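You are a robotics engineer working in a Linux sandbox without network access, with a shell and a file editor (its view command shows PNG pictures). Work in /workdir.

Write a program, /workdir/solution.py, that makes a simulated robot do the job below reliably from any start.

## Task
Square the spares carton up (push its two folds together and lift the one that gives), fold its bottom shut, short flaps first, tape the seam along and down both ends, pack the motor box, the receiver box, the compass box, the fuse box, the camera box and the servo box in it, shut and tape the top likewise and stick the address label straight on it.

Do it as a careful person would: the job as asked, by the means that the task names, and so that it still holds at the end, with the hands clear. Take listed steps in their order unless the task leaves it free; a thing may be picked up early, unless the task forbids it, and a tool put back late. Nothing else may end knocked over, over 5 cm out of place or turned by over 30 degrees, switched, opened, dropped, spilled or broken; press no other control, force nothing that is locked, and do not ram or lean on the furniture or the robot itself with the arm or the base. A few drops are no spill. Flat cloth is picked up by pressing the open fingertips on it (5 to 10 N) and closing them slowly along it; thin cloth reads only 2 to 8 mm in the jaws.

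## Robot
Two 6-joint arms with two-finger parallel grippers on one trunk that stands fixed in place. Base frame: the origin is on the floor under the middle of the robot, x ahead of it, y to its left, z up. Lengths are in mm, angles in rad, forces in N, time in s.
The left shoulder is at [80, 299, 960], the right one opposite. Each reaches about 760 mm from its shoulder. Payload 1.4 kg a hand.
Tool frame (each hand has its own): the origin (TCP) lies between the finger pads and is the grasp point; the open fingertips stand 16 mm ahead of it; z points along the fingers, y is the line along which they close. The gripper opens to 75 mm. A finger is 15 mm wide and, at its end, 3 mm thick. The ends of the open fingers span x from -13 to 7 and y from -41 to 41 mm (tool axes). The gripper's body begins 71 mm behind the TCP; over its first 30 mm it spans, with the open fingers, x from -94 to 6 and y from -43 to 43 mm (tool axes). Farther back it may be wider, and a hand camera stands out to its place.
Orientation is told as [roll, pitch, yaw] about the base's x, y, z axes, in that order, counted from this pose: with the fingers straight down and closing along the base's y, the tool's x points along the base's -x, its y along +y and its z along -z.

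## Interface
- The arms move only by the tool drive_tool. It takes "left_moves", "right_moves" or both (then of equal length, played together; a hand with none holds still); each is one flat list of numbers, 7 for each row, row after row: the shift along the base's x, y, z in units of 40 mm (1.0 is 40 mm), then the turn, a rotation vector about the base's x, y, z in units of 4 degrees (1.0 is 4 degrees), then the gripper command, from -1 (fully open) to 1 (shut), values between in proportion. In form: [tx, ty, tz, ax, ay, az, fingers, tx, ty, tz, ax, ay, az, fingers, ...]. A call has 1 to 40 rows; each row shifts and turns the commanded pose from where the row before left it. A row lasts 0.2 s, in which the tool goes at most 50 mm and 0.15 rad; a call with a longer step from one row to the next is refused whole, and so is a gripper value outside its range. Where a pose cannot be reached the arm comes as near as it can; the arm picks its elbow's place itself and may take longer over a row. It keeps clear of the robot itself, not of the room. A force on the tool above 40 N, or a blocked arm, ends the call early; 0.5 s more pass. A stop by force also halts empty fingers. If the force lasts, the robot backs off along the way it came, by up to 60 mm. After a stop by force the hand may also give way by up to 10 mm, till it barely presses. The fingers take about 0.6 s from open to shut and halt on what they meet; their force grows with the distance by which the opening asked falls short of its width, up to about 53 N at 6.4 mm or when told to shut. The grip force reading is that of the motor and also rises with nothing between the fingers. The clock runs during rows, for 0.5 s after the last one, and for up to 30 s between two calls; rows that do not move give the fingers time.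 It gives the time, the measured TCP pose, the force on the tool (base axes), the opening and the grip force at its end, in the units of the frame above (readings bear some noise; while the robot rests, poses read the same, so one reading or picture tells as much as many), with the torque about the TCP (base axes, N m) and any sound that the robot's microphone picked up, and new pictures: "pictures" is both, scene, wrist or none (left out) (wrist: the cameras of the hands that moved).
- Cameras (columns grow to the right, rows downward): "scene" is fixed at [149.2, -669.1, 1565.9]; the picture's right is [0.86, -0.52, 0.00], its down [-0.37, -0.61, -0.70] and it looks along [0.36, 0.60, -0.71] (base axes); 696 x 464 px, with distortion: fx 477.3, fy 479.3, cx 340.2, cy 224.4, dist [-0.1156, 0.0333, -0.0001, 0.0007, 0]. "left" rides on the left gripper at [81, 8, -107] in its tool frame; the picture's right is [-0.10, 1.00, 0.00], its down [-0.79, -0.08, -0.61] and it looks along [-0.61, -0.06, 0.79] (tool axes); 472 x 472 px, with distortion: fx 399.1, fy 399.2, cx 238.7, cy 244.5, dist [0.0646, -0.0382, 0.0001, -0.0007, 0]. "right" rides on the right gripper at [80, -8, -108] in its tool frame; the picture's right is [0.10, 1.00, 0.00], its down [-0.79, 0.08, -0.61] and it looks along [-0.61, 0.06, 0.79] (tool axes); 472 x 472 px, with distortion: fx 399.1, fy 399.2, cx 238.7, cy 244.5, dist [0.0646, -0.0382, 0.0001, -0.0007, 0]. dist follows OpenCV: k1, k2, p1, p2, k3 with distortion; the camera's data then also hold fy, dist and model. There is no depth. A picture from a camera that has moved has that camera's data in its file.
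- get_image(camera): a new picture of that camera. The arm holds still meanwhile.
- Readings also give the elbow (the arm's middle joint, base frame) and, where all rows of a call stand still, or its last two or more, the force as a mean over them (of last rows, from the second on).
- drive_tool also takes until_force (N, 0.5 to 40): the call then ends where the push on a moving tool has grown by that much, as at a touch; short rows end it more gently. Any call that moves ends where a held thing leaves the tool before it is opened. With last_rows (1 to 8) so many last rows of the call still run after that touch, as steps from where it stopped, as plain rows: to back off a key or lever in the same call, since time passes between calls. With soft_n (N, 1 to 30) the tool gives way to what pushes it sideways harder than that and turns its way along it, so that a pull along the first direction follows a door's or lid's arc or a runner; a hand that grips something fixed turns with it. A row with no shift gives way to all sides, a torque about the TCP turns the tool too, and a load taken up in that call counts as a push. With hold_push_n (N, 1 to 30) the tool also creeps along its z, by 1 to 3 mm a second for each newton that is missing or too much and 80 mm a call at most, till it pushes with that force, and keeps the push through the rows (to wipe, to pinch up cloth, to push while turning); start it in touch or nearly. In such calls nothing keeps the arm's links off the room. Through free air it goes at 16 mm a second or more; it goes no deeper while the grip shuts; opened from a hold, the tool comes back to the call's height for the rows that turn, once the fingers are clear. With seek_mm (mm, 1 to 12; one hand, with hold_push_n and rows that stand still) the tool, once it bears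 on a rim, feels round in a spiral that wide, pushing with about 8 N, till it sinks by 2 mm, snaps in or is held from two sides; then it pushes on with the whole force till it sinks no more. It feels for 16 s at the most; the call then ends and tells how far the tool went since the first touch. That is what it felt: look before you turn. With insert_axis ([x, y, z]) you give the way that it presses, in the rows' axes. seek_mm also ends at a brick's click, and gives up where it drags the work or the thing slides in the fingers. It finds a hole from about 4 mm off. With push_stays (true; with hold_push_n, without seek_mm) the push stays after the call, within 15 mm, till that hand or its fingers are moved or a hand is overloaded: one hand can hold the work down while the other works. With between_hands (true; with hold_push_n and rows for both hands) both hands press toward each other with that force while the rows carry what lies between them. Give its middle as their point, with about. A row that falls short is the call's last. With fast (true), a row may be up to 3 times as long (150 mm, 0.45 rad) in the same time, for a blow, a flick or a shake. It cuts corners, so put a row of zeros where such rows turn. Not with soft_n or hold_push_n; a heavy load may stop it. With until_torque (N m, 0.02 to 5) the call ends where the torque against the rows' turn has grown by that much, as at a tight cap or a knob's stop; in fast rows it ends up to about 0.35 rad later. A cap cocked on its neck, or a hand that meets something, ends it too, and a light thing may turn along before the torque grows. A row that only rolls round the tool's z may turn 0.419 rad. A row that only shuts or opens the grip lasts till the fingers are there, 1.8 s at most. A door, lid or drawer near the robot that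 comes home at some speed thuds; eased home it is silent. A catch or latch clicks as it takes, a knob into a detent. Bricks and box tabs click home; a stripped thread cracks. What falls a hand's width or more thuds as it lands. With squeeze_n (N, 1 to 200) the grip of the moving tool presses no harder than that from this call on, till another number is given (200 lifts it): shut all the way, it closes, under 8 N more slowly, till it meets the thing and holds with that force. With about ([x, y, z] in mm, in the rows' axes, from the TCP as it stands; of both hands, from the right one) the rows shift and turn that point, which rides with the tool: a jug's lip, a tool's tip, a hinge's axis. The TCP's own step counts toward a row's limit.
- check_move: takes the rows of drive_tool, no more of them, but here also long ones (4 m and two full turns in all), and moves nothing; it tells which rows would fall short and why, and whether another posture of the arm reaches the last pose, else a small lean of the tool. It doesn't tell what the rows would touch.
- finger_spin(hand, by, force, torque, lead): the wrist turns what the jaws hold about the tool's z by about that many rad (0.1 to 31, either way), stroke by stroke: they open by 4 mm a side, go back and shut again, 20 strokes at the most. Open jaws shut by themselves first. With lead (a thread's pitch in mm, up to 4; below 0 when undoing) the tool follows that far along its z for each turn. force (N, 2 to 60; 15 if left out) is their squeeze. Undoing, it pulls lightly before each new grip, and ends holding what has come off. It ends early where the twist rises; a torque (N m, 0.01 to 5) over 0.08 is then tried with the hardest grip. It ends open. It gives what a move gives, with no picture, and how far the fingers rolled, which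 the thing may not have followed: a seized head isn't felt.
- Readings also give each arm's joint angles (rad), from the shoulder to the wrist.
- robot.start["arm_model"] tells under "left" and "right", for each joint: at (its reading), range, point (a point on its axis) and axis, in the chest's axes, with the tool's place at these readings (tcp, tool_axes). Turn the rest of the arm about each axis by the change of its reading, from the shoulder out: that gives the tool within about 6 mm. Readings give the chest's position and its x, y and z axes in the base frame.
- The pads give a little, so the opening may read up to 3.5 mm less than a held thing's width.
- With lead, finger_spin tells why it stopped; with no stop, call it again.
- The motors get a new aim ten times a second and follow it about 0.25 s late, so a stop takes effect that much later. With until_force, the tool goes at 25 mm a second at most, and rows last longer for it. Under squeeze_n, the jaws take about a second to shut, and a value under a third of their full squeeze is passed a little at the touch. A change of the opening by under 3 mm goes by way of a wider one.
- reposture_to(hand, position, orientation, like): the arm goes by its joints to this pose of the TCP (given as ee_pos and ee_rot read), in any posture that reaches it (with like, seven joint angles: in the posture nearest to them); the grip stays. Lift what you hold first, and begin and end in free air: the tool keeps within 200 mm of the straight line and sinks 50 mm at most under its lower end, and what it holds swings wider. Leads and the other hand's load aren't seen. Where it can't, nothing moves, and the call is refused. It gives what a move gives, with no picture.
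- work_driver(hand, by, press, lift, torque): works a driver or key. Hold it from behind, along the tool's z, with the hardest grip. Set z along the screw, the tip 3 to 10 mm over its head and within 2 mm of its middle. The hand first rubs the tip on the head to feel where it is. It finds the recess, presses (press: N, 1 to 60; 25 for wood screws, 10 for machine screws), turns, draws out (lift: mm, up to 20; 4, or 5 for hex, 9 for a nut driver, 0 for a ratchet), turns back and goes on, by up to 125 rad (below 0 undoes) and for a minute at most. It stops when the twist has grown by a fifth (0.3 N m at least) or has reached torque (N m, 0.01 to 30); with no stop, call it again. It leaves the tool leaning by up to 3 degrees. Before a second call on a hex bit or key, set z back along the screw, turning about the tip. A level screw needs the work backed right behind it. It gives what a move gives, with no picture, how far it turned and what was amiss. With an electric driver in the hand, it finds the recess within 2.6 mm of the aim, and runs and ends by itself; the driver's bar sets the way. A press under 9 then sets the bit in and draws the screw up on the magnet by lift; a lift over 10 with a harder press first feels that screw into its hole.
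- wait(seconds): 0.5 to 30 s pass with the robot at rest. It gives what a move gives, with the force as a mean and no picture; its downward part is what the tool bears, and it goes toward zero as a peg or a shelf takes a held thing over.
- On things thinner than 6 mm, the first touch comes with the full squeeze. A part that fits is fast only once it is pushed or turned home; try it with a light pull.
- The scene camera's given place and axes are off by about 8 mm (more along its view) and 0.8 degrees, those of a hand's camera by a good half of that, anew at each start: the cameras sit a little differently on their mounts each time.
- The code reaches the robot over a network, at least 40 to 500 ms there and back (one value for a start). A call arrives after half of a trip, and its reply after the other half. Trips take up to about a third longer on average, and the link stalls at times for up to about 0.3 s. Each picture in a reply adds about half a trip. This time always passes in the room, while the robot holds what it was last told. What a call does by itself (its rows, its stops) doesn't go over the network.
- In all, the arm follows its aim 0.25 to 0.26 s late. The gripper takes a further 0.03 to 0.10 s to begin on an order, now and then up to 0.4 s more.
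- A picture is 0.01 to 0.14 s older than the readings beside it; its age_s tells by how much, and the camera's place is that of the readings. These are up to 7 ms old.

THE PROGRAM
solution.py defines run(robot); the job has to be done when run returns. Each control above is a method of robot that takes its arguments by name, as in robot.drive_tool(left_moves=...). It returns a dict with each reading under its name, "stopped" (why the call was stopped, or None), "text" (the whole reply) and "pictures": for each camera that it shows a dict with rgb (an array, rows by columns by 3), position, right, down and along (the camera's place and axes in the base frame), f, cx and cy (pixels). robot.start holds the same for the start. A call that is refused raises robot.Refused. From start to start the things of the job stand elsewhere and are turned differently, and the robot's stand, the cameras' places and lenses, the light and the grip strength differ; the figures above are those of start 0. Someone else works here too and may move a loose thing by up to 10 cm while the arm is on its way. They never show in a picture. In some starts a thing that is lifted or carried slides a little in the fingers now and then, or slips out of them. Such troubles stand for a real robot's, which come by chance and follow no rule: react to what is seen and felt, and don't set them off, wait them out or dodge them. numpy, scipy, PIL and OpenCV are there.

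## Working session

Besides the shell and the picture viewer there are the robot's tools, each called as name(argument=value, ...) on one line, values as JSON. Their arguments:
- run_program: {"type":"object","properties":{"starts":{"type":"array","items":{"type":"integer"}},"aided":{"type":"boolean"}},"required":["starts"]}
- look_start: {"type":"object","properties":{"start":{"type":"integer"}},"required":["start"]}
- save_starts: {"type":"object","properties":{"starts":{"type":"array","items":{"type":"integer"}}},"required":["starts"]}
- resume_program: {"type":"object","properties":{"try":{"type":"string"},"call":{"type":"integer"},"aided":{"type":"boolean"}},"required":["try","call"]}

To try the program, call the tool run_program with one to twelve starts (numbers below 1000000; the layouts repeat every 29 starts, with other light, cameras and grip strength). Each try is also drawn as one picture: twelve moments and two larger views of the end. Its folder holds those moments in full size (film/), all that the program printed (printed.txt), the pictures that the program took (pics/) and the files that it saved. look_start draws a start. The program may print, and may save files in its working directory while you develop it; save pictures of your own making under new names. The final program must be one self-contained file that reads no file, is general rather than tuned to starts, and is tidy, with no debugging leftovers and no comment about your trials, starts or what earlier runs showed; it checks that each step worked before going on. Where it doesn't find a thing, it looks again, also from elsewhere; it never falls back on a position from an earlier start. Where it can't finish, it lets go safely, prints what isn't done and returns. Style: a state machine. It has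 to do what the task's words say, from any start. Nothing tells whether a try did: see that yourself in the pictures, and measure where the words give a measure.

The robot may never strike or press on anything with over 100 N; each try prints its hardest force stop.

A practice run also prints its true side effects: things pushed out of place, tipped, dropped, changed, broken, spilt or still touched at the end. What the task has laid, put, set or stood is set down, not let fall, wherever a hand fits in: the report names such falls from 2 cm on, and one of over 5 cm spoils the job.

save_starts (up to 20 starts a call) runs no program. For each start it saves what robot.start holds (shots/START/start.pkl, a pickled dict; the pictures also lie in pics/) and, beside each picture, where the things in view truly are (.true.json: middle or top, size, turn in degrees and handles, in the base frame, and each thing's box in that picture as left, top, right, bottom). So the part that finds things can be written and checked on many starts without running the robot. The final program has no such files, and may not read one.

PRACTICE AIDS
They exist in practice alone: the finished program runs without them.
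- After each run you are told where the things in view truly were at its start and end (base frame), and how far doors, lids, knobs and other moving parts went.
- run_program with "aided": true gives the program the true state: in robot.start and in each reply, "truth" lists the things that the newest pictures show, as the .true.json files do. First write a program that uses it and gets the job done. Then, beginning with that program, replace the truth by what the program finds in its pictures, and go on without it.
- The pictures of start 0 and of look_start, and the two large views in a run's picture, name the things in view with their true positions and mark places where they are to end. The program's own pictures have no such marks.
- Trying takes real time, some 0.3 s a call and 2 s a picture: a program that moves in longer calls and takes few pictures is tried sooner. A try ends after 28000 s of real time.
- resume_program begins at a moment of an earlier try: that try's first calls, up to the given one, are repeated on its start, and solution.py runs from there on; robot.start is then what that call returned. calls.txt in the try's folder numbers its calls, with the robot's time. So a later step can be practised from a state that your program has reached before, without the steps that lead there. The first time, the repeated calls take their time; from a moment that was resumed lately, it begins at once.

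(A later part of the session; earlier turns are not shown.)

```bash
cd /workdir && cat src/b_things.py src/d_bench.py
```

```text
from a_core import *  # build: skip


# ---------------------------------------------------------------- the things

WALLS = ('front', 'right', 'back', 'left')
FLAPS = [(wall, end) for end in (-1, 1) for wall in WALLS]
FLAP, CARD = 80.0, 3.0
BOXES = {'motor': ((46, 46, 38), 'orange'), 'receiver': ((58, 38, 24), 'purple'), 'compass': ((50, 50, 28), 'yellow'),
         'fuse': ((56, 36, 26), 'red'), 'camera': ((56, 44, 36), 'blue'), 'servo': ((60, 48, 28), 'green')}
SHAPES = {name: [block((0, 0, size[2] / 2), size, tint)] for name, (size, tint) in BOXES.items()}
SHAPES['gun'] = [block((-229, 33, 1), (130, 22, 32.5), 'red', (6, 6, 6)), block((-104, 59, 25.5), (71, 71, 1), 'red', (35.5, 35.5, 0)),
                 block((-104, 59, 0), (106, 106, 50), 'tape', (53, 53, 0)), block((0, 0, 0), (24.6, 24.6, 48), 'tape', (12.3, 12.3, 0)),
                 Block(vec(-34, 39, 0), about(2, rad(27.5)), vec(0.2, 50, 24), 'tape'), block((2, 20, 0), (16, 18, 44)), block((0, 0, 26), (24, 24, 2))]
SHAPES['label'] = [block((0, 0, 0), (114, 76, 0.2), 'white')]
SHAPES['feeder'] = [block((30, 0, -38), (110, 118, 74), 'dark'), *SHAPES['label']]
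SHEET_UP = swing(Z, X, 29)
SHAPES['sheet'] = [Block(150 * SHEET_UP + 40 * np.cross(Y, SHEET_UP), frame(SHEET_UP, X), vec(48, 220, 160))]
SHEET_PROBES = {tint: np.array([left * Y + up * SHEET_UP for left, up in spots]) for tint, spots in {
    'ink': [(143, 222), (43, 230), (-55, 230), (-153, 230), (146, 138), (48, 140), (-50, 132), (125, 45), (80, 45), (-70, 62), (-125, 62)],
    'paper': [(97, 228), (-8, 228), (-102, 228), (60, 187), (-120, 140), (-170, 140), (175, 50), (25, 50), (-20, 50), (-175, 50), (60, 95)]}.items()}
SHAPES['unknown'] = [block((500, 0, 30), (1000, 1800, 100)), block((770, 0, 160), (400, 660, 400))]
BALLS = {name: [(*corner * (vec(*size) / 2 - 9) + size[2] / 2 * Z, 12) for corner in CUBE] for name, (size, _) in BOXES.items()}
BALLS['gun'] = [*((x, y, z, r) for x, y, r in [(0, 0, 14), (-11, 16, 12), (-45, 20, 18)] for z in (-14, 14)),
                *((*vec(-104, 59, 0) + 28 * heading(a), 32) for a in range(0, 360, 60)), *((x, 33, 0, 19) for x in range(-170, -290, -22))]
BALLS['label'] = [(x, y, 0, 22) for x in (-10, 38) for y in (-20, 20)]


@dataclass
class Thing:
    """Something rigid: its name, the place of its origin and its axes as columns."""
    name: str
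    place: np.ndarray
    axes: np.ndarray

    @cached_property
    def blocks(self):
        return [replace(b, middle=self.at(*b.middle), axes=self.axes @ b.axes) for b in SHAPES[self.name]]

    def at(self, *local):
        return self.place + self.axes @ vec(*local)

    def varied(self, change):
        """The thing, shifted along its own axes and turned about them (in degrees)."""
        return replace(self, place=self.at(*change[:3]), axes=self.axes @ turn(rad(change[3:6])))

    @property
    def middle(self):
        return self.at(-141, 50, 0) if self.name == 'gun' else self.blocks[0].middle if self.name in BOXES else self.place

    def likes(self):
        """The thing in each of the ways to name its sides that cannot be told apart."""
        if self.name not in BOXES:
            return [self]
        period = 90 if np.ptp(BOXES[self.name][0][:2]) == 0 else 180
        ends = [self] if self.axes[2, 2] > 0.5 else [self, self.slid(self.middle, 180)]
        return [end.varied(vec(0, 0, 0, 0, 0, degrees)) for end in ends for degrees in range(0, 360, period)]

    def lies(self):
        """The thing on the table, on each of the faces on which it may have come to rest."""
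        if self.name not in BOXES:
            return [self]
        return [replace(self, axes=axes).slid(self.middle, 0).lifted(0) for axes in (np.eye(3), about(0, rad(90)), about(1, rad(90)))]

    def lifted(self, height):
        """The thing with its lowest corner so high over the table."""
        return replace(self, place=self.place + (TABLE + height - min(b.corners()[:, 2].min() for b in self.blocks)) * Z)

    def balls(self):
        balls = np.array(BALLS[self.name])
        return self.place + balls[:, :3] @ self.axes.T, balls[:, 3]

    def slid(self, middle, degrees):
        """The thing with its middle at another place of the same height, turned about the vertical."""
        spin = turn(Z * rad(degrees))
        return replace(self, place=vec(*middle[:2], self.middle[2]) + spin @ (self.place - self.middle), axes=spin @ self.axes)


@dataclass
class Carton(Thing):
    """Its origin is its middle; its axes run along the front wall, from bottom to top and from front to back."""
    shear: float = 90.0
    flaps: np.ndarray = field(default_factory=lambda: np.zeros(8))

    @property
    def seam(self):
        return bearing(-self.axes[:, 0])

    @property
    def lying(self):
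        return self.axes[2, 2] > 0.5

    def rolled(self, degrees):
        return replace(self, axes=self.axes @ about(0, -rad(degrees)))

    def lid(self):
        """Of the standing carton: the middle of its upper end, and the ways along its seam and across it."""
        return self.place + 50.5 * Z, heading(self.seam), heading(self.seam - 90)

    def folded(self, long=None, short=None):
        flaps = self.flaps.copy()
        for first, angle in [(4, long), (5, short)]:
            flaps[first::2] = flaps[first::2] if angle is None else angle
        return replace(self, flaps=flaps)

    def wall(self, name):
        """Middle of a wall's inner face, its outward normal, its half length and its half height."""
        u, _, w = self.axes.T
        side, normal = swing(u, w, self.shear), swing(u, w, self.shear - 90)
        shift, out = {'front': (-80 * side, -w), 'back': (80 * side, w), 'left': (-110 * u, -normal), 'right': (110 * u, normal)}[name]
        return (self.place + shift, out, *((110, 50.5) if name in ('front', 'back') else (80, 47)))

    @cached_property
    def blocks(self):
        """The four walls, the four bottom flaps and the four top flaps."""
        up, found = self.axes[:, 1], {}
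        for name in WALLS:
            middle, out, length, height = self.wall(name)
            middle, along = middle + out * CARD / 2, np.cross(up, out)
            found[name] = Block(middle, np.array([along, up, out]).T, vec(length, height, CARD / 2), 'card')
            for end in (-1, 1):
                reach, face = (swing(up * end, -out, self.flaps[FLAPS.index((name, end))] + more) for more in (0, 90))
                found[name, end] = Block(middle + up * end * height + reach * FLAP / 2, np.array([along, reach, face]).T,
                                         vec(length - 3, FLAP / 2, CARD / 2), 'card')
        return [found[key] for key in (*WALLS, *FLAPS)]

    def varied(self, change):
        """As any thing, and sheared and with its flaps turned; lying, it keeps its front wall at the same height."""
        shear, moved = self.shear + change[6], super().varied(change)
        rise = 80 * (sin(rad(shear)) - sin(rad(self.shear))) * self.axes[2, 2] * Z
        return replace(moved, place=moved.place + rise, shear=shear, flaps=self.flaps + change[7:])


def standing(place, seam, lower):
    """The carton upright, its seam along a bearing, on its open (0) or shut (90) lower flaps, with the upper ones open."""
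    height = TABLE + (131 if lower == 0 else 54)
    axes = np.column_stack([-heading(seam), Z, heading(seam + 90)])
    return Carton('carton', vec(*place[:2], height), axes, 90.0, np.repeat([float(lower), 0.0], 4))


@dataclass
class Grip:
    """How a hand holds a thing: the tool's place and axes in the thing's frame, and the width between the jaws."""
    place: np.ndarray
    axes: np.ndarray
    width: float

    @staticmethod
    def of(thing, aim, width):
        return Grip((aim.place - thing.place) @ thing.axes, thing.axes.T @ aim.axes, width)

    def on(self, thing, opening=0.0, force=(0, 0, 0)):
        """The hand's aim for a pose of the thing; its spot is the thing's origin."""
        return Aim.at(thing.place, thing.axes @ self.axes, opening, force, -self.place @ self.axes)

    def squared(self):
        """The grip once the jaws have turned the thing square to them."""
        spin = turn(-Z * rad(wrap(bearing(self.axes[:, 1]), 90)))
        return replace(self, place=spin @ self.place, axes=spin @ self.axes)

    def thing(self, name, aim):
        axes = aim.axes @ self.axes.T
        return Thing(name, aim.place - axes @ self.place, axes)

    def load(self, name):
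        weight, middle = (4.6, vec(-122, 42, 0)) if name == 'gun' else (0.6 * (name in BOXES), 15 * Z)
        balls = [(*(vec(*ball[:3]) - self.place) @ self.axes, ball[3]) for ball in BALLS[name]]
        return Load(weight, (middle - self.place) @ self.axes, balls)
from c_sight import *  # build: skip


# ---------------------------------------------------------------- finding, taking and setting down

SURVEY = [(210, 470, 940, -20, 50, -60), (200, 440, 910, -50, 50, -30), (490, 250, 1020, -70, 60, 40), (430, 70, 940, 0, 80, 20),
          (280, 100, 880, -50, 60, -30), (340, 200, 910, 50, 50, 30), (220, 510, 970, -40, 70, -20)]
ON_TABLE = vec(30, 30, 0, 0, 0, 20)
SQUEEZE = {'left': 16, 'right': 200}
CARRY_HEIGHT = {'left': 45, 'right': 130}
FLAT_HEIGHT, FLAT_SHEAR = TABLE + 6.1, 2.2
HAUNTS = [(Thing('sheet', vec(720, 30, TABLE), np.eye(3)), (160, 280), 15),
          (Carton('carton', vec(450, 80, FLAT_HEIGHT), turn(-Z * np.pi / 2), FLAT_SHEAR), (250, 250), 180),
          (Thing('gun', vec(600, -330, TABLE + 29), np.eye(3)), (220, 220), 50),
          (Thing('feeder', vec(500, -450, TABLE + 75), np.eye(3)), (250, 200), 50),
          *((Thing(name, vec(490, 290, TABLE), np.eye(3)), (300, 330), 180) for name in BOXES)]


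def mirrored(side, x, y, z, course, dip, roll):
    """An open hand's aim, given as for the left hand."""
    return Aim.at(vec(x, y * SIDE[side], z), pointing(course * SIDE[side], dip, roll * SIDE[side]), 75)


def doubt_of(thing):
    """How far a thing on the table may be from a guess, in each of its ways to vary."""
    if thing.name != 'carton':
        vertical = abs(thing.axes[2]) > 0.7
        return np.r_[30 * ~vertical, 20.0 * vertical]
    if thing.shear < 5:
        return np.r_[ON_TABLE, [0.3] * 9]
    if thing.lying:
        return np.r_[ON_TABLE, 15, [2] * 8]
    return np.r_[30, 0.5, 30, 0, 20, 0, 8, [2] * 4, np.where(thing.flaps[4:] > 75, 3, 12)]


@dataclass
class Hold:
    """A thing in a hand: how it lay before, and how it is gripped."""
    lay: Thing
    grip: Grip


class Bench(Mover):
    """Keeps track of where the things are, looks for them and moves them about."""

    def __init__(self, robot):
        super().__init__(robot)
        self.sight = Sight()
        self.things = {'unknown': Thing('unknown', TABLE * Z, np.eye(3))}
        self.held = {}
        self.guesses = []
        self.casts = {camera: [] for camera in DOUBTS}
        self.surveyed = [View(camera, picture, self.arms, self.casts[camera]) for camera, picture in robot.start['pictures'].items()]

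    def obstacles(self, *but):
        return [*TRUNK, *(b for name, thing in self.things.items() if name not in but for b in thing.blocks)]

    def overhangs(self):
        """The room under the carton's upper flaps, out of which a hand cannot rise."""
        carton = self.things['carton']
        return [replace(b, middle=b.middle - drop * Z) for b in carton.blocks[8:] for drop in (35, 70) if not carton.lying]

    def rest(self, *sides):
        self.travel(**{side: mirrored(side, 290, 400, 990, -15, 62, 0) for side in sides if side not in self.held})

    def view(self, camera):
        view = View(camera, self.robot.get_image(camera=camera)['pictures'][camera], self.arms, self.casts[camera])
        view.settle(self.sight.errors)
        return view

    def gaze(self, side, target, distance, dips=(35, 65), afresh=False):
        """A picture from the nearest pose (or, afresh, from any) in which a hand's camera has the target in free view."""
        arm, blocks = self.arms[side], self.obstacles()
        point = MOUNTS[side][0] + distance * swing(Z, -X, 23)
        aims = [Aim.at(target, pointing(bearing(target - arm.chain.foot) + course, dip, roll) @ about(1, rad(23)), 75, point=point)
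                for course, dip, roll in self.random.uniform((-90, dips[0], -90), (90, dips[1], 90), (700, 3))]
        eyes = np.array([aim.place + aim.axes @ MOUNTS[side][0] for aim in aims])
        hidden = sum(b.hides(target, eyes) for thing in self.things.values() if norm(thing.middle - target) > 60 for b in thing.blocks)
        effort = self.random.uniform(0, 5, len(aims)) if afresh else self.effort(side, aims)
        self.travel(**{side: aims[np.argmax(np.minimum(self.slack(side, aims, blocks), 25) - 20 * (hidden > 0) - effort)]})
        return self.view(side)

    def effort(self, side, aims):
        """Roughly the seconds that it takes to get to each aim."""
        arm = self.arms[side]
        q = arm.chain.posture(np.array([aim.place for aim in aims]), np.array([aim.axes for aim in aims]))[0]
        return 1.5 * norm(q - arm.joints, axis=1)

    def look_round(self, askew):
        """Takes pictures of the whole table with both hands."""
        self.travel(right=mirrored('right', *SURVEY[-1]))
        for side in SIDE:
            for pose in SURVEY:
                self.travel(**{side: self.arms[side].eased(mirrored(side, *pose + vec(0, 0, 0, askew, 0, 0)))})
                self.surveyed.append(self.view(side))
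        self.surveyed.append(self.view('scene'))

    def search(self, views, reaches):
        """Looks for every thing all over its part of the table; gives those that show well."""
        found = {}
        for thing, span, degrees in HAUNTS:
            shun = [b for other in found.values() for b in other.blocks]
            for askew in (0, 25, -25):
                guess = self.sight.seek(thing, views, span, degrees, shun)
                if thing.name == 'sheet':
                    support = max(self.sight.showing(guess, view) for view in views)
                else:
                    finding, = self.sight.fit(views, [(guess.slid(guess.middle, askew), doubt_of(guess))], found.values(), reaches)
                    guess, support = finding.thing, finding.support
                if support > 0.5:
                    found[thing.name] = guess
                    break
        return found

    def take_stock(self):
        """Finds the things in the survey's pictures, and from them the errors of the arms and the cameras."""
        views, sight = self.surveyed, Sight()
        self.sight = sight
        by_camera = {camera: [view for view in views if view.camera == camera] for camera in DOUBTS}
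        for side in SIDE:
            sight.find_tips(side, by_camera[side])
        for view in views:
            view.settle(sight.errors)
        known = [thing for thing in self.search(by_camera['scene'], (5, 3, 3)).values() if thing.name != 'sheet']
        if not known:
            raise Trouble('nothing shows in the scene camera')
        for side in SIDE:
            sight.align(side, by_camera[side], known)
        sight.fit(views, [(thing, doubt_of(thing)) for thing in known], reaches=(16, 12, 8, 5), calibrate=True)
        found = self.search(views, (16, 12, 8, 5, 3))
        missing = [thing.name for thing, *_ in HAUNTS if thing.name not in found]
        if missing:
            raise Trouble('not found: ' + ', '.join(missing))
        carton = found['carton']
        found['carton'] = max([carton, carton.slid(carton.place, 180)], key=lambda guess: slit_contrast(guess, views))
        findings = sight.fit(views, [(thing, doubt_of(thing)) for thing in found.values()], reaches=(8, 5, 3, 3), calibrate=True)
        self.things, self.surveyed = {finding.thing.name: finding.thing for finding in findings}, []
        for side, arm in self.arms.items():
            arm.chain = true_chain(side, sight.errors[side])
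            arm.aim = arm.aim_of(arm.wanted, arm.aim.opening)

    def locate(self, views, guesses, spans=(0, 40, 130), enough=0.7):
        """The best fit to the views at or near one of the guesses at a thing, or None; it is kept as the thing's place."""
        others = [thing for name, thing in self.things.items() if name != guesses[0].name]

        def fitted(start, *reaches):
            return self.sight.fit(views, [(start, doubt_of(start))], others, (*reaches, 8, 5, 3, 3))[0]

        for span in spans:
            best = max(fitted(self.sight.seek(guess, views, (span, span), span / 2) if span else guess, 24, 16, 12) for guess in guesses)
            for x, y, degrees in self.random.normal(size=(6, 3)) * (4, 4, 1.5):
                if 0.5 < best.support < 0.96:
                    best = max(best, fitted(best.thing.slid(best.thing.middle + (x, y, 0), degrees)))
            if best.support > enough and best.count > 12 and best.doubt[:3].max() < 4:
                self.things[best.thing.name] = best.thing
                return best.thing

    def find(self, side, name, views=()):
        """Looks for a thing in the given pictures, and then from other places."""
        known = self.things[name]
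        found = views and self.locate(views, [known], (0, 40))
        views = []
        for distance, dips in [(280, (35, 65)), (240, (35, 65)), (330, (60, 85)), (380, (35, 65))]:
            if not found:
                views = [self.gaze(side, known.middle, distance, dips, afresh=bool(views)), *views[:1]]
                found = self.locate([*views, self.view('scene')], known.lies(), (180, 300) if name in BOXES else (0, 130, 250))
        if not found:
            raise Trouble(f'the {name} is not to be seen')
        return found

    def expect(self, carton, *others):
        """Notes how the carton should come out of a step, and how else it might."""
        self.things['carton'], self.guesses = carton, [carton, *others]

    def find_carton(self):
        """Measures the carton with all three cameras, unless nothing has happened to it since it was last measured."""
        views = []
        for enough, spans in [(0.86, (0, 40)), (0.75, (0, 40, 130)), (0.7, (0, 40, 130, 250))]:
            if self.guesses:
                views = [*views[-3:], *(self.gaze(side, self.guesses[0].place, 340, afresh=bool(views)) for side in SIDE), self.view('scene')]
                if self.locate(views, self.guesses, spans, enough):
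                    self.guesses = []
        if self.guesses:
            raise Trouble('the carton does not look as it should')
        return self.things['carton']

    def carton_stays(self):
        """Whether the cameras, from where they are, still see the carton in its place; if not, its new place is kept."""
        known = self.things['carton']
        seen = self.locate([self.view(camera) for camera in DOUBTS], [known], enough=0.62)
        if not seen:
            raise Trouble('the carton does not look as it should')
        if norm((seen.place - known.place)[:2]) < 6 and abs(seen.seam - known.seam) < 2.5:
            self.things['carton'] = known
        return self.things['carton'] is known

    def above(self, side, aim, height):
        return self.arms[side].eased(aim.backed(20).shifted(height * Z))

    def best_grip(self, side, thing, grips, *but):
        """Of grips with their drawbacks, the best one: the room that it has, the thing named to suit it, and the grip."""
        options = [(like, grip, drawback) for like in thing.likes() for grip, drawback in grips]
        aims = [grip.on(like, 75) for like, grip, _ in options]
        slack = self.slack(side, aims, self.obstacles(thing.name, *but) + self.overhangs())
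        best = np.argmax(2 * np.minimum(slack, 7) + np.minimum(slack, 18) / 2 - self.effort(side, aims) - [option[2] for option in options])
        return slack[best], *options[best][:2]

    def pick(self, side, name, grips):
        """Goes over a thing, makes sure that it still lies there, grips it and lifts it."""
        arm = self.arms[side]
        for _ in range(4):
            slack, thing, grip = self.best_grip(side, self.things[name], grips)
            if slack < 1:
                raise Trouble(f'no room to grip the {name}')
            self.travel(**{side: self.above(side, grip.on(thing, 75), 45)})
            self.things[name] = thing
            seen = self.find(side, name, [self.view(side)])
            aim = grip.on(seen, 75)
            over = self.above(side, aim, 45)
            if norm(over.place - arm.aim.place) < 15 and norm(turn_of(over.axes @ arm.aim.axes.T)) < 0.25:
                break
        else:
            raise Trouble(f'the {name} does not stay in its place')
        self.move(speed=90, rest=1, **{side: [self.above(side, aim, 25), aim.toward(over, 0.2), aim.gently()]})
        self.fingers(side, 0, 3, SQUEEZE[side])
        if abs(arm.width - grip.width) > 6:
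            self.fingers(side, min(arm.width + 14, 75))
            self.move(**{side: over.opened(arm.aim.opening)})
            raise Trouble(f'the {name} is not squarely in the jaws')
        self.held[side], arm.load = Hold(self.things.pop(name), grip.squared()), grip.squared().load(name)
        self.move(speed=70, **{side: [arm.eased(arm.aim.shifted(20 * Z), 4), self.above(side, arm.aim, CARRY_HEIGHT[side])]})
        self.regard_hold(side)

    def holds(self, side):
        return abs(self.arms[side].width - self.held[side].grip.width) < 8

    def play(self, rows, **options):
        super().play(rows, **options)
        for side, hold in self.held.items():
            if not self.holds(side):
                raise Trouble(f'the {hold.lay.name} has slipped out of the jaws')

    def regard_hold(self, side, *cameras):
        """Measures how the held thing sits in the jaws; it may have slid or pivoted. Further cameras take their bearings from the carton."""
        arm, hold = self.arms[side], self.held[side]
        views, across = [self.view(camera) for camera in (side, 'scene', *cameras)], abs(hold.grip.axes[:, 1])
        doubt, findings = np.r_[8 - (7 - arm.load.weight) * across, 0.7 + 4 * across], []
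        marks = {'carton': (self.things['carton'], np.zeros(15))} if cameras else {}
        others = [thing for name, thing in self.things.items() if name not in marks]
        for pivots in [(0, 6, -6), (16, -16), (30, -30, 50, -50)]:
            for pivot in pivots:
                guess = replace(hold.grip, axes=hold.grip.axes @ about(1, rad(pivot))).thing(hold.lay.name, arm.now())
                finding = self.sight.fit(views, [(guess, doubt), *marks.values()], others, (28, 18, 12, 8, 5, 3, 3))[0]
                grip = Grip.of(finding.thing, arm.now(), hold.grip.width)
                findings.append((finding.support - min(norm(turn_of(grip.axes @ hold.grip.axes.T)), 0.2) * 0.8, grip))
            worth, grip = max(findings, key=lambda pair: pair[0])
            if worth > 0.75:
                break
        if worth > 0.62:
            hold.grip, arm.load = grip, grip.load(hold.lay.name)
        return hold.grip

    def put(self, side, goal):
        """Sets the held thing down in the given pose and takes the hand off it."""
        arm = self.arms[side]
        self.travel(**{side: self.above(side, self.held[side].grip.on(goal), CARRY_HEIGHT[side])})
        aim = self.regard_hold(side).on(goal)
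        self.move(speed=70, **{side: [arm.eased(aim.shifted(10 * Z)), arm.eased(aim.shifted(-2 * Z), margin=0.01).gently()]})
        self.things[goal.name] = goal
        self.release(side, 75)
        self.move(**{side: self.above(side, arm.aim, 45)})

    def release(self, side, opening):
        arm = self.arms[side]
        arm.load = Load()
        del self.held[side]
        with suppress(Trouble):
            self.move(rest=1, **{side: arm.aim})
        self.fingers(side, opening, 3)
```

```bash
cd /workdir && sed -n 1,400p src/e_job.py
```

```text
from d_bench import *  # build: skip


# ---------------------------------------------------------------- the job

FLAT_PLACE, WORK_PLACE, LYING_PLACE, PACK_PLACE, LABEL_PLACE = np.array([(435, -15, 0), (440, -25, 0), (460, 30, 0), (440, 45, 0), (435, 40, 0)])
SEAM = 125.0
LONG_FLAPS = {'left': 'front', 'right': 'back'}
WATCH = mirrored('right', 280, 290, 960, -55, 42, -10)
WORK_ZONES = [block((435, 0, TABLE), (470, 500, 400)), block((425, 0, TABLE), (230, 590, 400))]
BOX_LINE, BOX_PLACE = 310.0, vec(410, 380, TABLE)
AGAIN_FROM = {'open_carton': 'square_carton', 'fetch_gun': 'retrieve_gun', 'tape_seam': 'retrieve_gun', 'stick_label': 'peel_label'}
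# Each box's place in the carton (along the seam, away from the robot, over the floor), where it is gripped and how the hand leans.
SLOTS = {'compass': (-32, 26, 0, 9, 11, 4), 'servo': (25, 26, 0, -10, 2, 4), 'fuse': (-30, -32, 0, 11, 11, -4),
         'receiver': (28, -32, 0, -12, 2, -4), 'camera': (0, 26, 27, 0, 5, 4), 'motor': (0, -31, 24, 0, 5, -6)}


def table_of(x, xs, rows):
    return [np.interp(x, xs, column) for column in zip(*rows)]


def gun_grip(lean, at, camera):
    return Grip(vec(at, 33, -5), frame(swing(-Z, X, lean), camera), 22)


CARRYING_GRIP, TAPING_GRIP = gun_grip(22, -195, -X), gun_grip(7, -184, X)
GUN_GRIPS = [(CARRYING_GRIP, 0), (TAPING_GRIP, 14), (gun_grip(42, -200, -X), 16), (gun_grip(-20, -195, X), 16)]


def box_grips(name):
    """Grips from above on a box, with their drawbacks; the more the hand leans, the farther it reaches."""
    size, grips = BOXES[name][0], []
    for quarter, lean, skew in product((0, 1), (0, 15, 30, 42, 47, 50, 53, 56), (0, -14, 14)):
        ahead = heading(90 * quarter + skew)
        place = -ahead * np.interp(lean, (0, 42, 53), (0, 7, size[quarter] / 2 - 2)) + max(size[2] - 4 - lean / 10, 22, lean - 37 + size[2] / 2) * Z
        if size[1 - quarter] < 52 or not skew:
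            drawback = lean / 15 + max(lean - 42, 0) / 3 + abs(skew) / 3 + size[1 - quarter] / 5
            grips.append((Grip(place, frame(swing(-Z, ahead, lean), -ahead), size[1 - quarter]), drawback))
    return grips


def slot(carton, name):
    """A box in its place in the carton."""
    along, away, height = SLOTS[name][:3]
    top, seam, far = carton.lid()
    return Thing(name, top + along * seam + away * far + (height - 96) * Z, np.column_stack([seam, -far, Z]))


def packing_grip(name):
    size, (offset, lean, aside) = BOXES[name][0], SLOTS[name][3:]
    return Grip(vec(offset + 3, 0, size[2]), frame(swing(-Z, -X, lean), X), size[1])


def least_roll(carton):
    """The roll from which the left hand can turn the carton by a quarter; at 90 its fingers are side by side."""
    return np.interp(carton.seam, (103, 124), (28, 64 if carton.lying else 50))


def flap_aim(carton, wall, angle, axes, press=0.0, radius=64.0, aside=0.0):
    """The fingertips on the outer face (pressing below zero: the inner face) of a wall's upper flap."""
    middle, out, _, height = carton.wall(wall)
    hinge, face = middle + CARD / 2 * out + height * Z + aside, swing(out, Z, angle) * (-1 if press < 0 else 1)
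    return Aim.touching(hinge + radius * swing(Z, -out, angle) + 2 * face, face, axes, abs(press))


class Job(Bench):
    """The state machine: each state does one step, checks it and names the next state."""

    def __init__(self, robot):
        super().__init__(robot)
        self.mishaps = Trouble, robot.Refused, ValueError, LookupError
        self.visits, self.failures = Counter(), Counter()
        self.end = 'bottom'
        self.packed = []
        self.spread = False
        self.gun_home = self.gun_park = self.front = self.label_skew = None

    def run(self, state='survey'):
        while state:
            try:
                state = self.enter(state)
            except self.mishaps as trouble:
                print(f'{state}: {trouble}')
                state = self.recover(state)

    def enter(self, state):
        self.visits[state, self.end] += 1
        if self.visits[state, self.end] > 24:
            raise Trouble('no headway')
        return getattr(self, state)()

    def recover(self, state):
        """Lets go safely after a step has failed, and names the state from which to try it again, if any."""
        self.failures[state, self.end] += 1
        carton = self.things.get('carton')
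        if carton:
            self.guesses = self.guesses or [carton]
            self.things['carton'] = carton if carton.lying else carton.folded(long=0)
        with suppress(*self.mishaps):
            self.move(**{side: arm.now().opened(arm.aim.opening) for side, arm in self.arms.items()})
        for _ in range(3):
            for step, side in product((self.note_slip, self.back_off, self.put_back, self.rest), reversed(SIDE)):
                with suppress(*self.mishaps):
                    step(side)
            if not self.held:
                break
        if not self.held and self.failures[state, self.end] <= (8 if state in ('clear_boxes', 'pack') else 4):
            return AGAIN_FROM.get(state, state)
        print(f'Not done: {state.replace("_", " ")} (at the {self.end} of the carton) and all that follows it.')

    def note_slip(self, side):
        """What has slipped out of a hand is taken to lie under it."""
        if side in self.held and not self.holds(side):
            arm, hold = self.arms[side], self.held.pop(side)
            lost = hold.grip.thing(hold.lay.name, arm.now())
            arm.load = Load()
            self.things[lost.name] = hold.lay.slid(lost.middle, bearing(lost.axes[:, 0]) - bearing(hold.lay.axes[:, 0]))

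    def back_off(self, side):
        """Draws a hand straight out of wherever it has got to; the tape gun goes far enough to tear its tape."""
        arm = self.arms[side]
        now = replace(arm.now(), opening=arm.aim.opening if side in self.held else max(arm.aim.opening, min(arm.width + 8, 75)))
        rises = (130, 170) if arm.load.weight > 2 else (10, 30, 80, 130, 170)
        aims = [arm.eased(now.backed(back).shifted(rise * Z)) for back, rise in product((0, 20, 50, 90, 130), rises)]
        slack = [self.slack(side, [now.toward(aim, share) for share in np.arange(1, 7) / 6], self.obstacles(), True) for aim in aims]
        worth = [np.minimum(room, 0).mean() + min(room[-1], 70) / 4 - norm(aim.place - now.place) / 30 for room, aim in zip(slack, aims)]
        self.move(speed=80, rest=1, **{side: [now, aims[np.argmax(worth)]]})
        self.home_in(side)

    def put_back(self, side):
        if side in self.held:
            self.put(side, self.held[side].lay)

    # ------------------------------------------------------------ making room

    def survey(self):
        self.look_round((0, 15, 8)[self.failures['survey', self.end] % 3])
        self.take_stock()
        self.gun_home = self.things['gun']
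        self.front = min(b.corners()[:, 0].min() + 25 * (name == 'carton') for name in ('carton', 'gun', *BOXES) for b in self.things[name].blocks)
        return 'park_gun'

    def parking(self):
        """A pose for the tape gun that is out of the way, and in which it can be taken with either grip."""
        gun, blocks = self.gun_home, self.obstacles('gun')
        tried = []
        for x, y, degrees in self.random.uniform((self.front + 40, -520, -130), (600, -300, 130), (2500, 3)):
            goal = gun.slid((x, y), degrees)
            middles, radii = goal.balls()
            room = min(*((b.distance(middles) - radii).min() for b in (*WORK_ZONES, *self.things['feeder'].blocks[:1])),
                       middles[:-3, 0].min() - self.front, middles[:-3, 1].min() + 580)
            if room > 0:
                tried.append((goal, room))
        if not tried:
            raise Trouble('no room for the tape gun')
        slack = [self.slack('right', [grip.on(goal, 75).shifted(rise * Z) for goal, _ in tried], blocks + more) for rise in (0, 30)
                 for grip, more in [(CARRYING_GRIP, []), (TAPING_GRIP, standing(WORK_PLACE, SEAM, 0).blocks[:8])]]
        worth = [min(room / 2, ease, 18) + min(room, 80) / 20 - norm(turn_of(goal.axes @ gun.axes.T)) for (goal, room), ease in zip(tried, np.min(slack, 0))]
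        return tried[np.argmax(worth)][0]

    def bring_gun(self, goal):
        """Lays the tape gun down in a pose, till it is seen to lie so."""
        for _ in range(4):
            if 'right' in self.held:
                self.put('right', goal)
            gun = self.find('right', 'gun', [self.view('right'), self.view('scene')])
            if norm(gun.middle - goal.middle) < 15 and norm(turn_of(gun.axes @ goal.axes.T)) < rad(7):
                return
            grips = [(grip, drawback) for grip, drawback in GUN_GRIPS if not drawback or self.best_grip('right', goal, [(grip, 0)])[0] > 3]
            self.pick('right', 'gun', grips)
        raise Trouble('the tape gun does not stay in its place')

    def park_gun(self):
        self.gun_park = self.parking()
        self.bring_gun(self.gun_park)
        return 'clear_boxes'

    def free_spot(self, name, grip):
        """A pose for the held box that is out of the way, and from which it can be packed."""
        blocks = self.obstacles() + self.overhangs()
        others = np.array([thing.place for thing in self.things.values()])
        spots = self.random.uniform((max(self.front + 40, 280), BOX_LINE + 5, TABLE), (590, 530, TABLE), (1200, 3))
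        room = np.minimum(norm(spots[:, None] - others, axis=-1).min(1) - 78, np.min([b.distance(spots) for b in blocks], 0) - 48)
        goals = [Thing(name, spot, about(2, self.random.uniform(0, 7))) for spot in spots[room > 0]]
        if not goals:
            raise Trouble(f'no room for the {name} box')
        room = np.minimum(room[room > 0], self.slack('left', [grip.on(goal, 75) for goal in goals], blocks))
        blocks += standing(PACK_PLACE, SEAM, 90).blocks
        later = np.max([self.slack('left', [packing_grip(name).on(goal.slid(goal.place, degrees), 75) for goal in goals], blocks)
                        for degrees in (0, 180)], 0)
        edge = [norm(goal.place - BOX_PLACE) for goal in goals]
        return goals[np.argmax(3 * np.minimum(room, 8) + np.minimum(room, 18) / 2 + np.clip(later, 0, 15) + np.divide(edge, 50))]

    def restage(self, name):
        """Moves a box out of the way, to where it is easy to take; or first the neighbour that hems it in."""
        def free(box, *but):
            return self.best_grip('left', self.things[box], box_grips(box), *but)[0] > 2

        if not free(name):
            place = self.find('left', name).middle
            if not free(name, *BOXES):
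                return self.drag(name)
            near = sorted((norm(self.things[other].middle - place), other) for other in BOXES if other in self.things)
            name = next((other for gap, other in near if gap < 190 and free(other)), name)
        self.pick('left', name, box_grips(name))
        self.put('left', self.free_spot(name, self.held['left'].grip))

    def drag(self, name):
        """Draws a box that cannot be gripped where it lies toward the open, with the fingertips on its top."""
        box, blocks = self.things[name], self.obstacles(name)
        top = vec(*box.middle[:2], 2 * box.middle[2] - TABLE)
        course = bearing(top - self.left.chain.foot)
        spots = [top - short * heading(course) for short in range(0, 36, 3)]
        aims = [Aim.touching(spot, Z, pointing(course, dip, roll)) for spot, dip, roll in product(spots, range(60, 15, -3), (0, -95, 95))
                if box.blocks[0].distance(spot - 9 * Z) < -3]
        aim = aims[np.argmax(np.minimum(self.slack('left', aims, blocks), 2))]
        way = max((75 * heading(bearing(BOX_PLACE - top) + aside) for aside in (0, 25, -25, 50, -50)),
                  key=lambda way: min(45, *(b.distance(box.middle + way) for b in blocks)))
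        self.travel(left=aim.shifted(35 * Z + way / 8))
        self.home_in('left')
        self.things[name] = box.slid(box.middle + way / 2, 0)
        self.move(speed=40, left=[aim.shifted(12 * Z), aim, aim.pushing(-3 * Z), aim.shifted(way).pushing(-3 * Z), aim.shifted(way), aim.shifted(way + 50 * Z)])

    def clear_boxes(self):
        in_way = [name for name in BOXES if self.things[name].place[1] < BOX_LINE]
        if not in_way:
            self.expect(self.things['carton'])
            return 'centre_carton'
        self.restage(min(in_way, key=lambda name: norm(self.things[name].place - self.left.chain.foot)))
        return 'clear_boxes'

    def centre_carton(self):
        """Slides the flat carton under two fingertips till it lies straight between the arms."""
        carton = self.find_carton()
        angle = wrap(-90 - bearing(carton.axes[:, 0]))
        if norm((FLAT_PLACE - carton.place)[:2]) < 20 and abs(angle) < 7:
            return 'open_carton'
        angle = np.clip(angle, -60, 60)
        limit = min(self.things['sheet'].at(0, y, 0)[0] for y in (-210, 210)) - 20
        poses = [carton]
        for share, turned in [(0.5, 0), (1, 0.2), (1, 0.4), (1, 0.6), (1, 0.8), (1, 1)]:
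            pose = carton.slid(carton.place + share * (FLAT_PLACE - carton.place), turned * angle)
            poses.append(pose.slid(pose.place - X * max(0, *(b.corners()[:, 0].max() - limit for b in pose.blocks)), 0))
        ways = {}
        for side, arm in self.arms.items():
            local = (100 * SIDE[side] * heading(90 - angle / 2) + np.clip(390 - carton.place[0], 0, 60) * heading(-angle / 2) + 4 * Z) @ carton.axes
            spots = [pose.at(*local) for pose in poses]
            aims = [arm.eased(Aim.touching(spot, Z, pointing(bearing(spot - arm.chain.foot), 62)), margin=0.25) for spot in spots]
            pulls = [2 * (b - a) / max(norm(b - a), 8) for a, b in zip(spots[:1] + spots, spots)]
            ways[side] = [aims[0].shifted(10 * Z), aims[0].pushing(-Z).gently(), *(aim.pushing(pull - 4.5 * Z) for aim, pull in zip(aims, pulls)), aims[-1], aims[-1].shifted(40 * Z)]
        self.travel(**{side: way[0].shifted(30 * Z) for side, way in ways.items()})
        self.expect(poses[-1], poses[3], carton)
        self.move(speed=70, **ways)
        return 'centre_carton'

    # ------------------------------------------------------------ squaring

    def beside_fold(self, along, height, tilt, force=(0, 0, 0), ahead=0.0):
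        """Fingertips by the lying carton, measured from the middle of the wall that it lies on; they point rightward by `tilt`."""
        carton = self.things['carton']
        u, v, _ = carton.axes.T
        spot = vec(*carton.wall('front')[0][:2], TABLE + height) + along * u
        return Aim.at(spot, frame(swing(-Z, u, tilt) + ahead * v, -v), 0, force, vec(0, 0, 16))

    def sheared(self, shear):
        carton = self.things['carton']
        u, _, w = carton.axes.T
        return replace(carton, place=carton.wall('front')[0] + 80 * swing(u, w, shear), shear=shear)

    def open_carton(self):
        """Pushes the two folds together and lifts the left one, which breaks the creases."""
        u = self.things['carton'].axes[:, 0]

        def pinch(angle, press, gap=0.0, height=0.0, rock=0.0):
            along, rise = 110 - 220 * cos(rad(angle)), 220 * sin(rad(angle))
            line, down = unit((270 - along) * u - rise * Z), -2 * Z * (height == 0)
            return (self.beside_fold(along - 2 - gap, rise + height, max(25, 5 + 0.45 * angle) - rock, press * line + down * (angle == 0)),
                    self.beside_fold(273 + gap, height, min(5, 50 - 0.85 * angle), down - press * (line @ u) * u))

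        def follow(speed, *steps):
            self.move(speed=speed, **dict(zip(SIDE, map(list, zip(*(pinch(*step) for step in steps))))))

        self.travel(**dict(zip(SIDE, pinch(0, 0, 18, 20))))
        self.expect(*(self.sheared(shear) for shear in (15, FLAT_SHEAR, 40)))
        follow(25, (0, 0, 14, 1), (0, 0, 14), (0, 0), (0, 8))
        follow(70, (0, 18), (8, 18))
        for more in (0, 3, 5):
            follow(70, (10, 25 + more), (10, 25 + more, 0, 0, 17), (13, 24 + more), (18, 18 + more), (24, 13 + more), (30, 10 + more), (38, 7.5))
            if norm(self.left.reached() - self.right.reached()) < 375:
                break
            follow(70, (25, 5), (12, 10))
        else:
            follow(60, (0, 8), (0, 0))
            raise Trouble('the folds do not give')
        follow(80, (48, 6), (60, 4.5), (75, 3.5), (90, 3), (90, 0), (75, 0), (60, 0), (45, 0), (30, 0), (22, 0), (22, 0, 40, 25))
        return 'square_carton'

    def square_carton(self):
        """Stands the end walls up and folds them well past square, so that they spring back to square."""
        carton = self.find_carton()
        if carton.shear < 7:
            return 'centre_carton'
        if carton.shear > 70:
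            return 'stand_carton'
        u = carton.axes[:, 0]

        def astride(angle, push=0.0, press=0.0, off=0.0):
            """One fingertip on the right wall and one on or over the top, with the fold between them."""
            fold = 110 * X + 3 * Z + 160 * swing(X, Z, angle) + (4 + off) * swing(X, Z, angle / 2)
            tilt = np.interp(angle, (75, 100, 136), (35, 27, 19))
            tip = fold - 23 * swing(X, Z, max(angle, 55)) + 25 * swing(-X, Z, tilt)
            return self.beside_fold(tip[0], tip[2], -tilt, push * swing(u, Z, angle + 90) - press * Z, 0.6).opened(50)

        stop = self.beside_fold(-116, 1, 42, -2 * Z)
        self.travel(left=stop.backed(35).shifted(-8 * u), right=astride(carton.shear, off=55))
        self.expect(*(self.sheared(shear) for shear in (85, 55, 20)))
        self.move(speed=70, left=[stop.shifted(6 * Z - 10 * u), stop.gently()], right=[astride(carton.shear, off=20), astride(carton.shear)])
        self.move(speed=70, right=[astride(angle, *table_of(angle, (75, 104), [(3, 0), (1.5, 9)])) for angle in np.linspace(carton.shear + 5, 104, 9)])
        self.move(left=[stop.shifted(-5 * u), stop.backed(90), self.left.eased(stop.backed(200))])
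        self.move(speed=18, rest=5, right=[astride(112, 0.5, 7.5), astride(120, 0, 6.5), astride(128, 0, 6.5), astride(136, 0, 8)])
        self.move(speed=70, right=[*(astride(angle) for angle in (136, 123, 110)), astride(90, off=10), astride(85, off=60)])
        return 'square_carton'

    # ------------------------------------------------------------ turning the carton

    def clamp(self, side, carton, roll, press, gap=0.0):
        """A hand on an end wall. The right one's shut fingers are a pivot; the left one's open fingers keep the carton square and roll it."""
        out = SIDE[side] * heading(carton.seam)
        spot = carton.place + (113 + gap) * out + max(TABLE + 64 - carton.place[2], 0) / 2 * Z
        if side == 'right':
            course, dip = table_of(carton.seam, (55, 90, 125), [(15, 31), (28, 20), (40, 22)])
            return self.roomy(side, Aim.touching(spot, out, pointing(carton.seam - course, dip, 60), press), carton.blocks)
        aside, leans = swing(heading(carton.seam - 90), -Z, roll), np.arange(12, 50, 2)
        aims = [Aim.at(spot + 8 * sin(rad(lean)) * out, frame(swing(-out, aside, lean), aside), 64, -press * out) for lean in leans]
        room = [self.left.room(aim, carton.blocks).item() for aim in aims]
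        return aims[np.argmax(np.minimum(room, 14) + 2 * np.minimum(room, 6) - abs(leans - 26) / 3)]

    def carry(self, way, outcomes):
        """Takes the carton between the hands through a way of poses, each paired with the left hand's roll."""
        self.travel(**{side: self.clamp(side, *way[0], 0, 20 + abs(way[0][0].shear - 90) / 2) for side in SIDE})
        self.home_in(*SIDE)
        self.expect(*outcomes)
        self.move(speed=50, **{side: [self.clamp(side, *way[0], press) for press in (0, 7.5)] for side in SIDE})
        for steps, speed in [(way[1:2], 70), (way[2:-1], 60), (way[-1:], 22)]:
            if abs(norm(self.left.reached() - self.right.reached()) - 228) > 22:
                raise Trouble('the carton is not between the fingertips')
            self.move(speed=speed, rest=1, **{side: [self.clamp(side, *step, 7.5) for step in steps] for side in SIDE})
        self.move(speed=50, **{side: [self.clamp(side, *way[-1], 0, gap) for gap in (0, 22)] for side in SIDE})

    def tumble(self, carton, goal):
        """Lifts the carton, rolls it by a quarter turn away from the robot and sets it down as the goal."""
        roll = least_roll(carton)
        way = [(carton, roll)]
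        for share, lift in [(0, 15), (0.25, 17), (0.5, 20), (0.75, 24), (1, 24), (1, 1)]:
            pose = replace(carton, shear=90.0).slid(carton.place + share * (goal.place - carton.place), share * (goal.seam - carton.seam))
            way.append((pose.rolled(90 * share).lifted(lift), roll + 90 * share))
        self.carry(way, [goal, carton.slid(goal.place, goal.seam - carton.seam), carton])

    def stand_carton(self):
        """Stands the lying carton up: at first on its top flaps, later on its taped bottom."""
        carton = self.find_carton()
        if not carton.lying:
            return 'fold_short_flaps' if self.end == 'bottom' else 'spread_flaps'
        if carton.shear < 70:
            return 'square_carton'
        seam, place, lower = (92, WORK_PLACE, 0) if self.end == 'bottom' else (SEAM - 3, PACK_PLACE, 90)
        self.tumble(self.shift(LYING_PLACE, seam, 60), standing(place, SEAM + 1, lower))
        return 'stand_carton'

    def lay_carton(self):
        """Lays the carton on its side, the open top toward the robot."""
        carton = self.find_carton()
        if carton.lying:
            self.end, self.spread = 'top', False
            return 'stand_carton'
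        self.tumble(carton, carton.slid(LYING_PLACE, SEAM - 3 - carton.seam).rolled(90).lifted(0))
        return 'lay_carton'

    def shift(self, place, seam, within=18.0):
        """Takes the carton to a place and squares it, unless it is near enough."""
        for _ in range(5):
            carton = self.find_carton()
            way, angle, shear = (place - carton.place) * (1, 1, 0), wrap(seam - carton.seam), 90 - carton.shear
            askew = not carton.lying and abs(carton.flaps[4:]).max() < 12 and (abs(shear) > 5 or abs(angle) > 20)
            if norm(way) < within and abs(angle) < within / 3 and not askew:
                return carton
            angle = np.clip(angle, -35, 35) if askew else angle
            poses = [replace(carton, shear=carton.shear + share * shear).slid(carton.place + share * way, share * angle) for share in (0, 0.4, 0.95, 1)]
            (self.draw_by_flaps if askew else self.lift_over)(poses)
        raise Trouble('the carton does not go to its place')

    def lift_over(self, poses):
        way = [poses[0], *(pose.lifted(lift) for pose, lift in zip(poses[1:], (12, 6, 2)))]
        room = {roll: min(self.left.room(self.clamp('left', pose, roll, press, gap), pose.blocks).item()
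                          for pose in way[::3] for press, gap in [(7.5, 0), (0, 22)]) for roll in range(15, 136, 15)}
        roll = max(room, key=lambda roll: min(room[roll], 8) - abs(roll - 90) / 15)
        self.carry([(pose, roll) for pose in way], [poses[-1], poses[0]])

    def flap_hold(self, side, poses, flaps):
        """The best way for a hand to take one of the given upright flaps through the poses, and its worth."""
```

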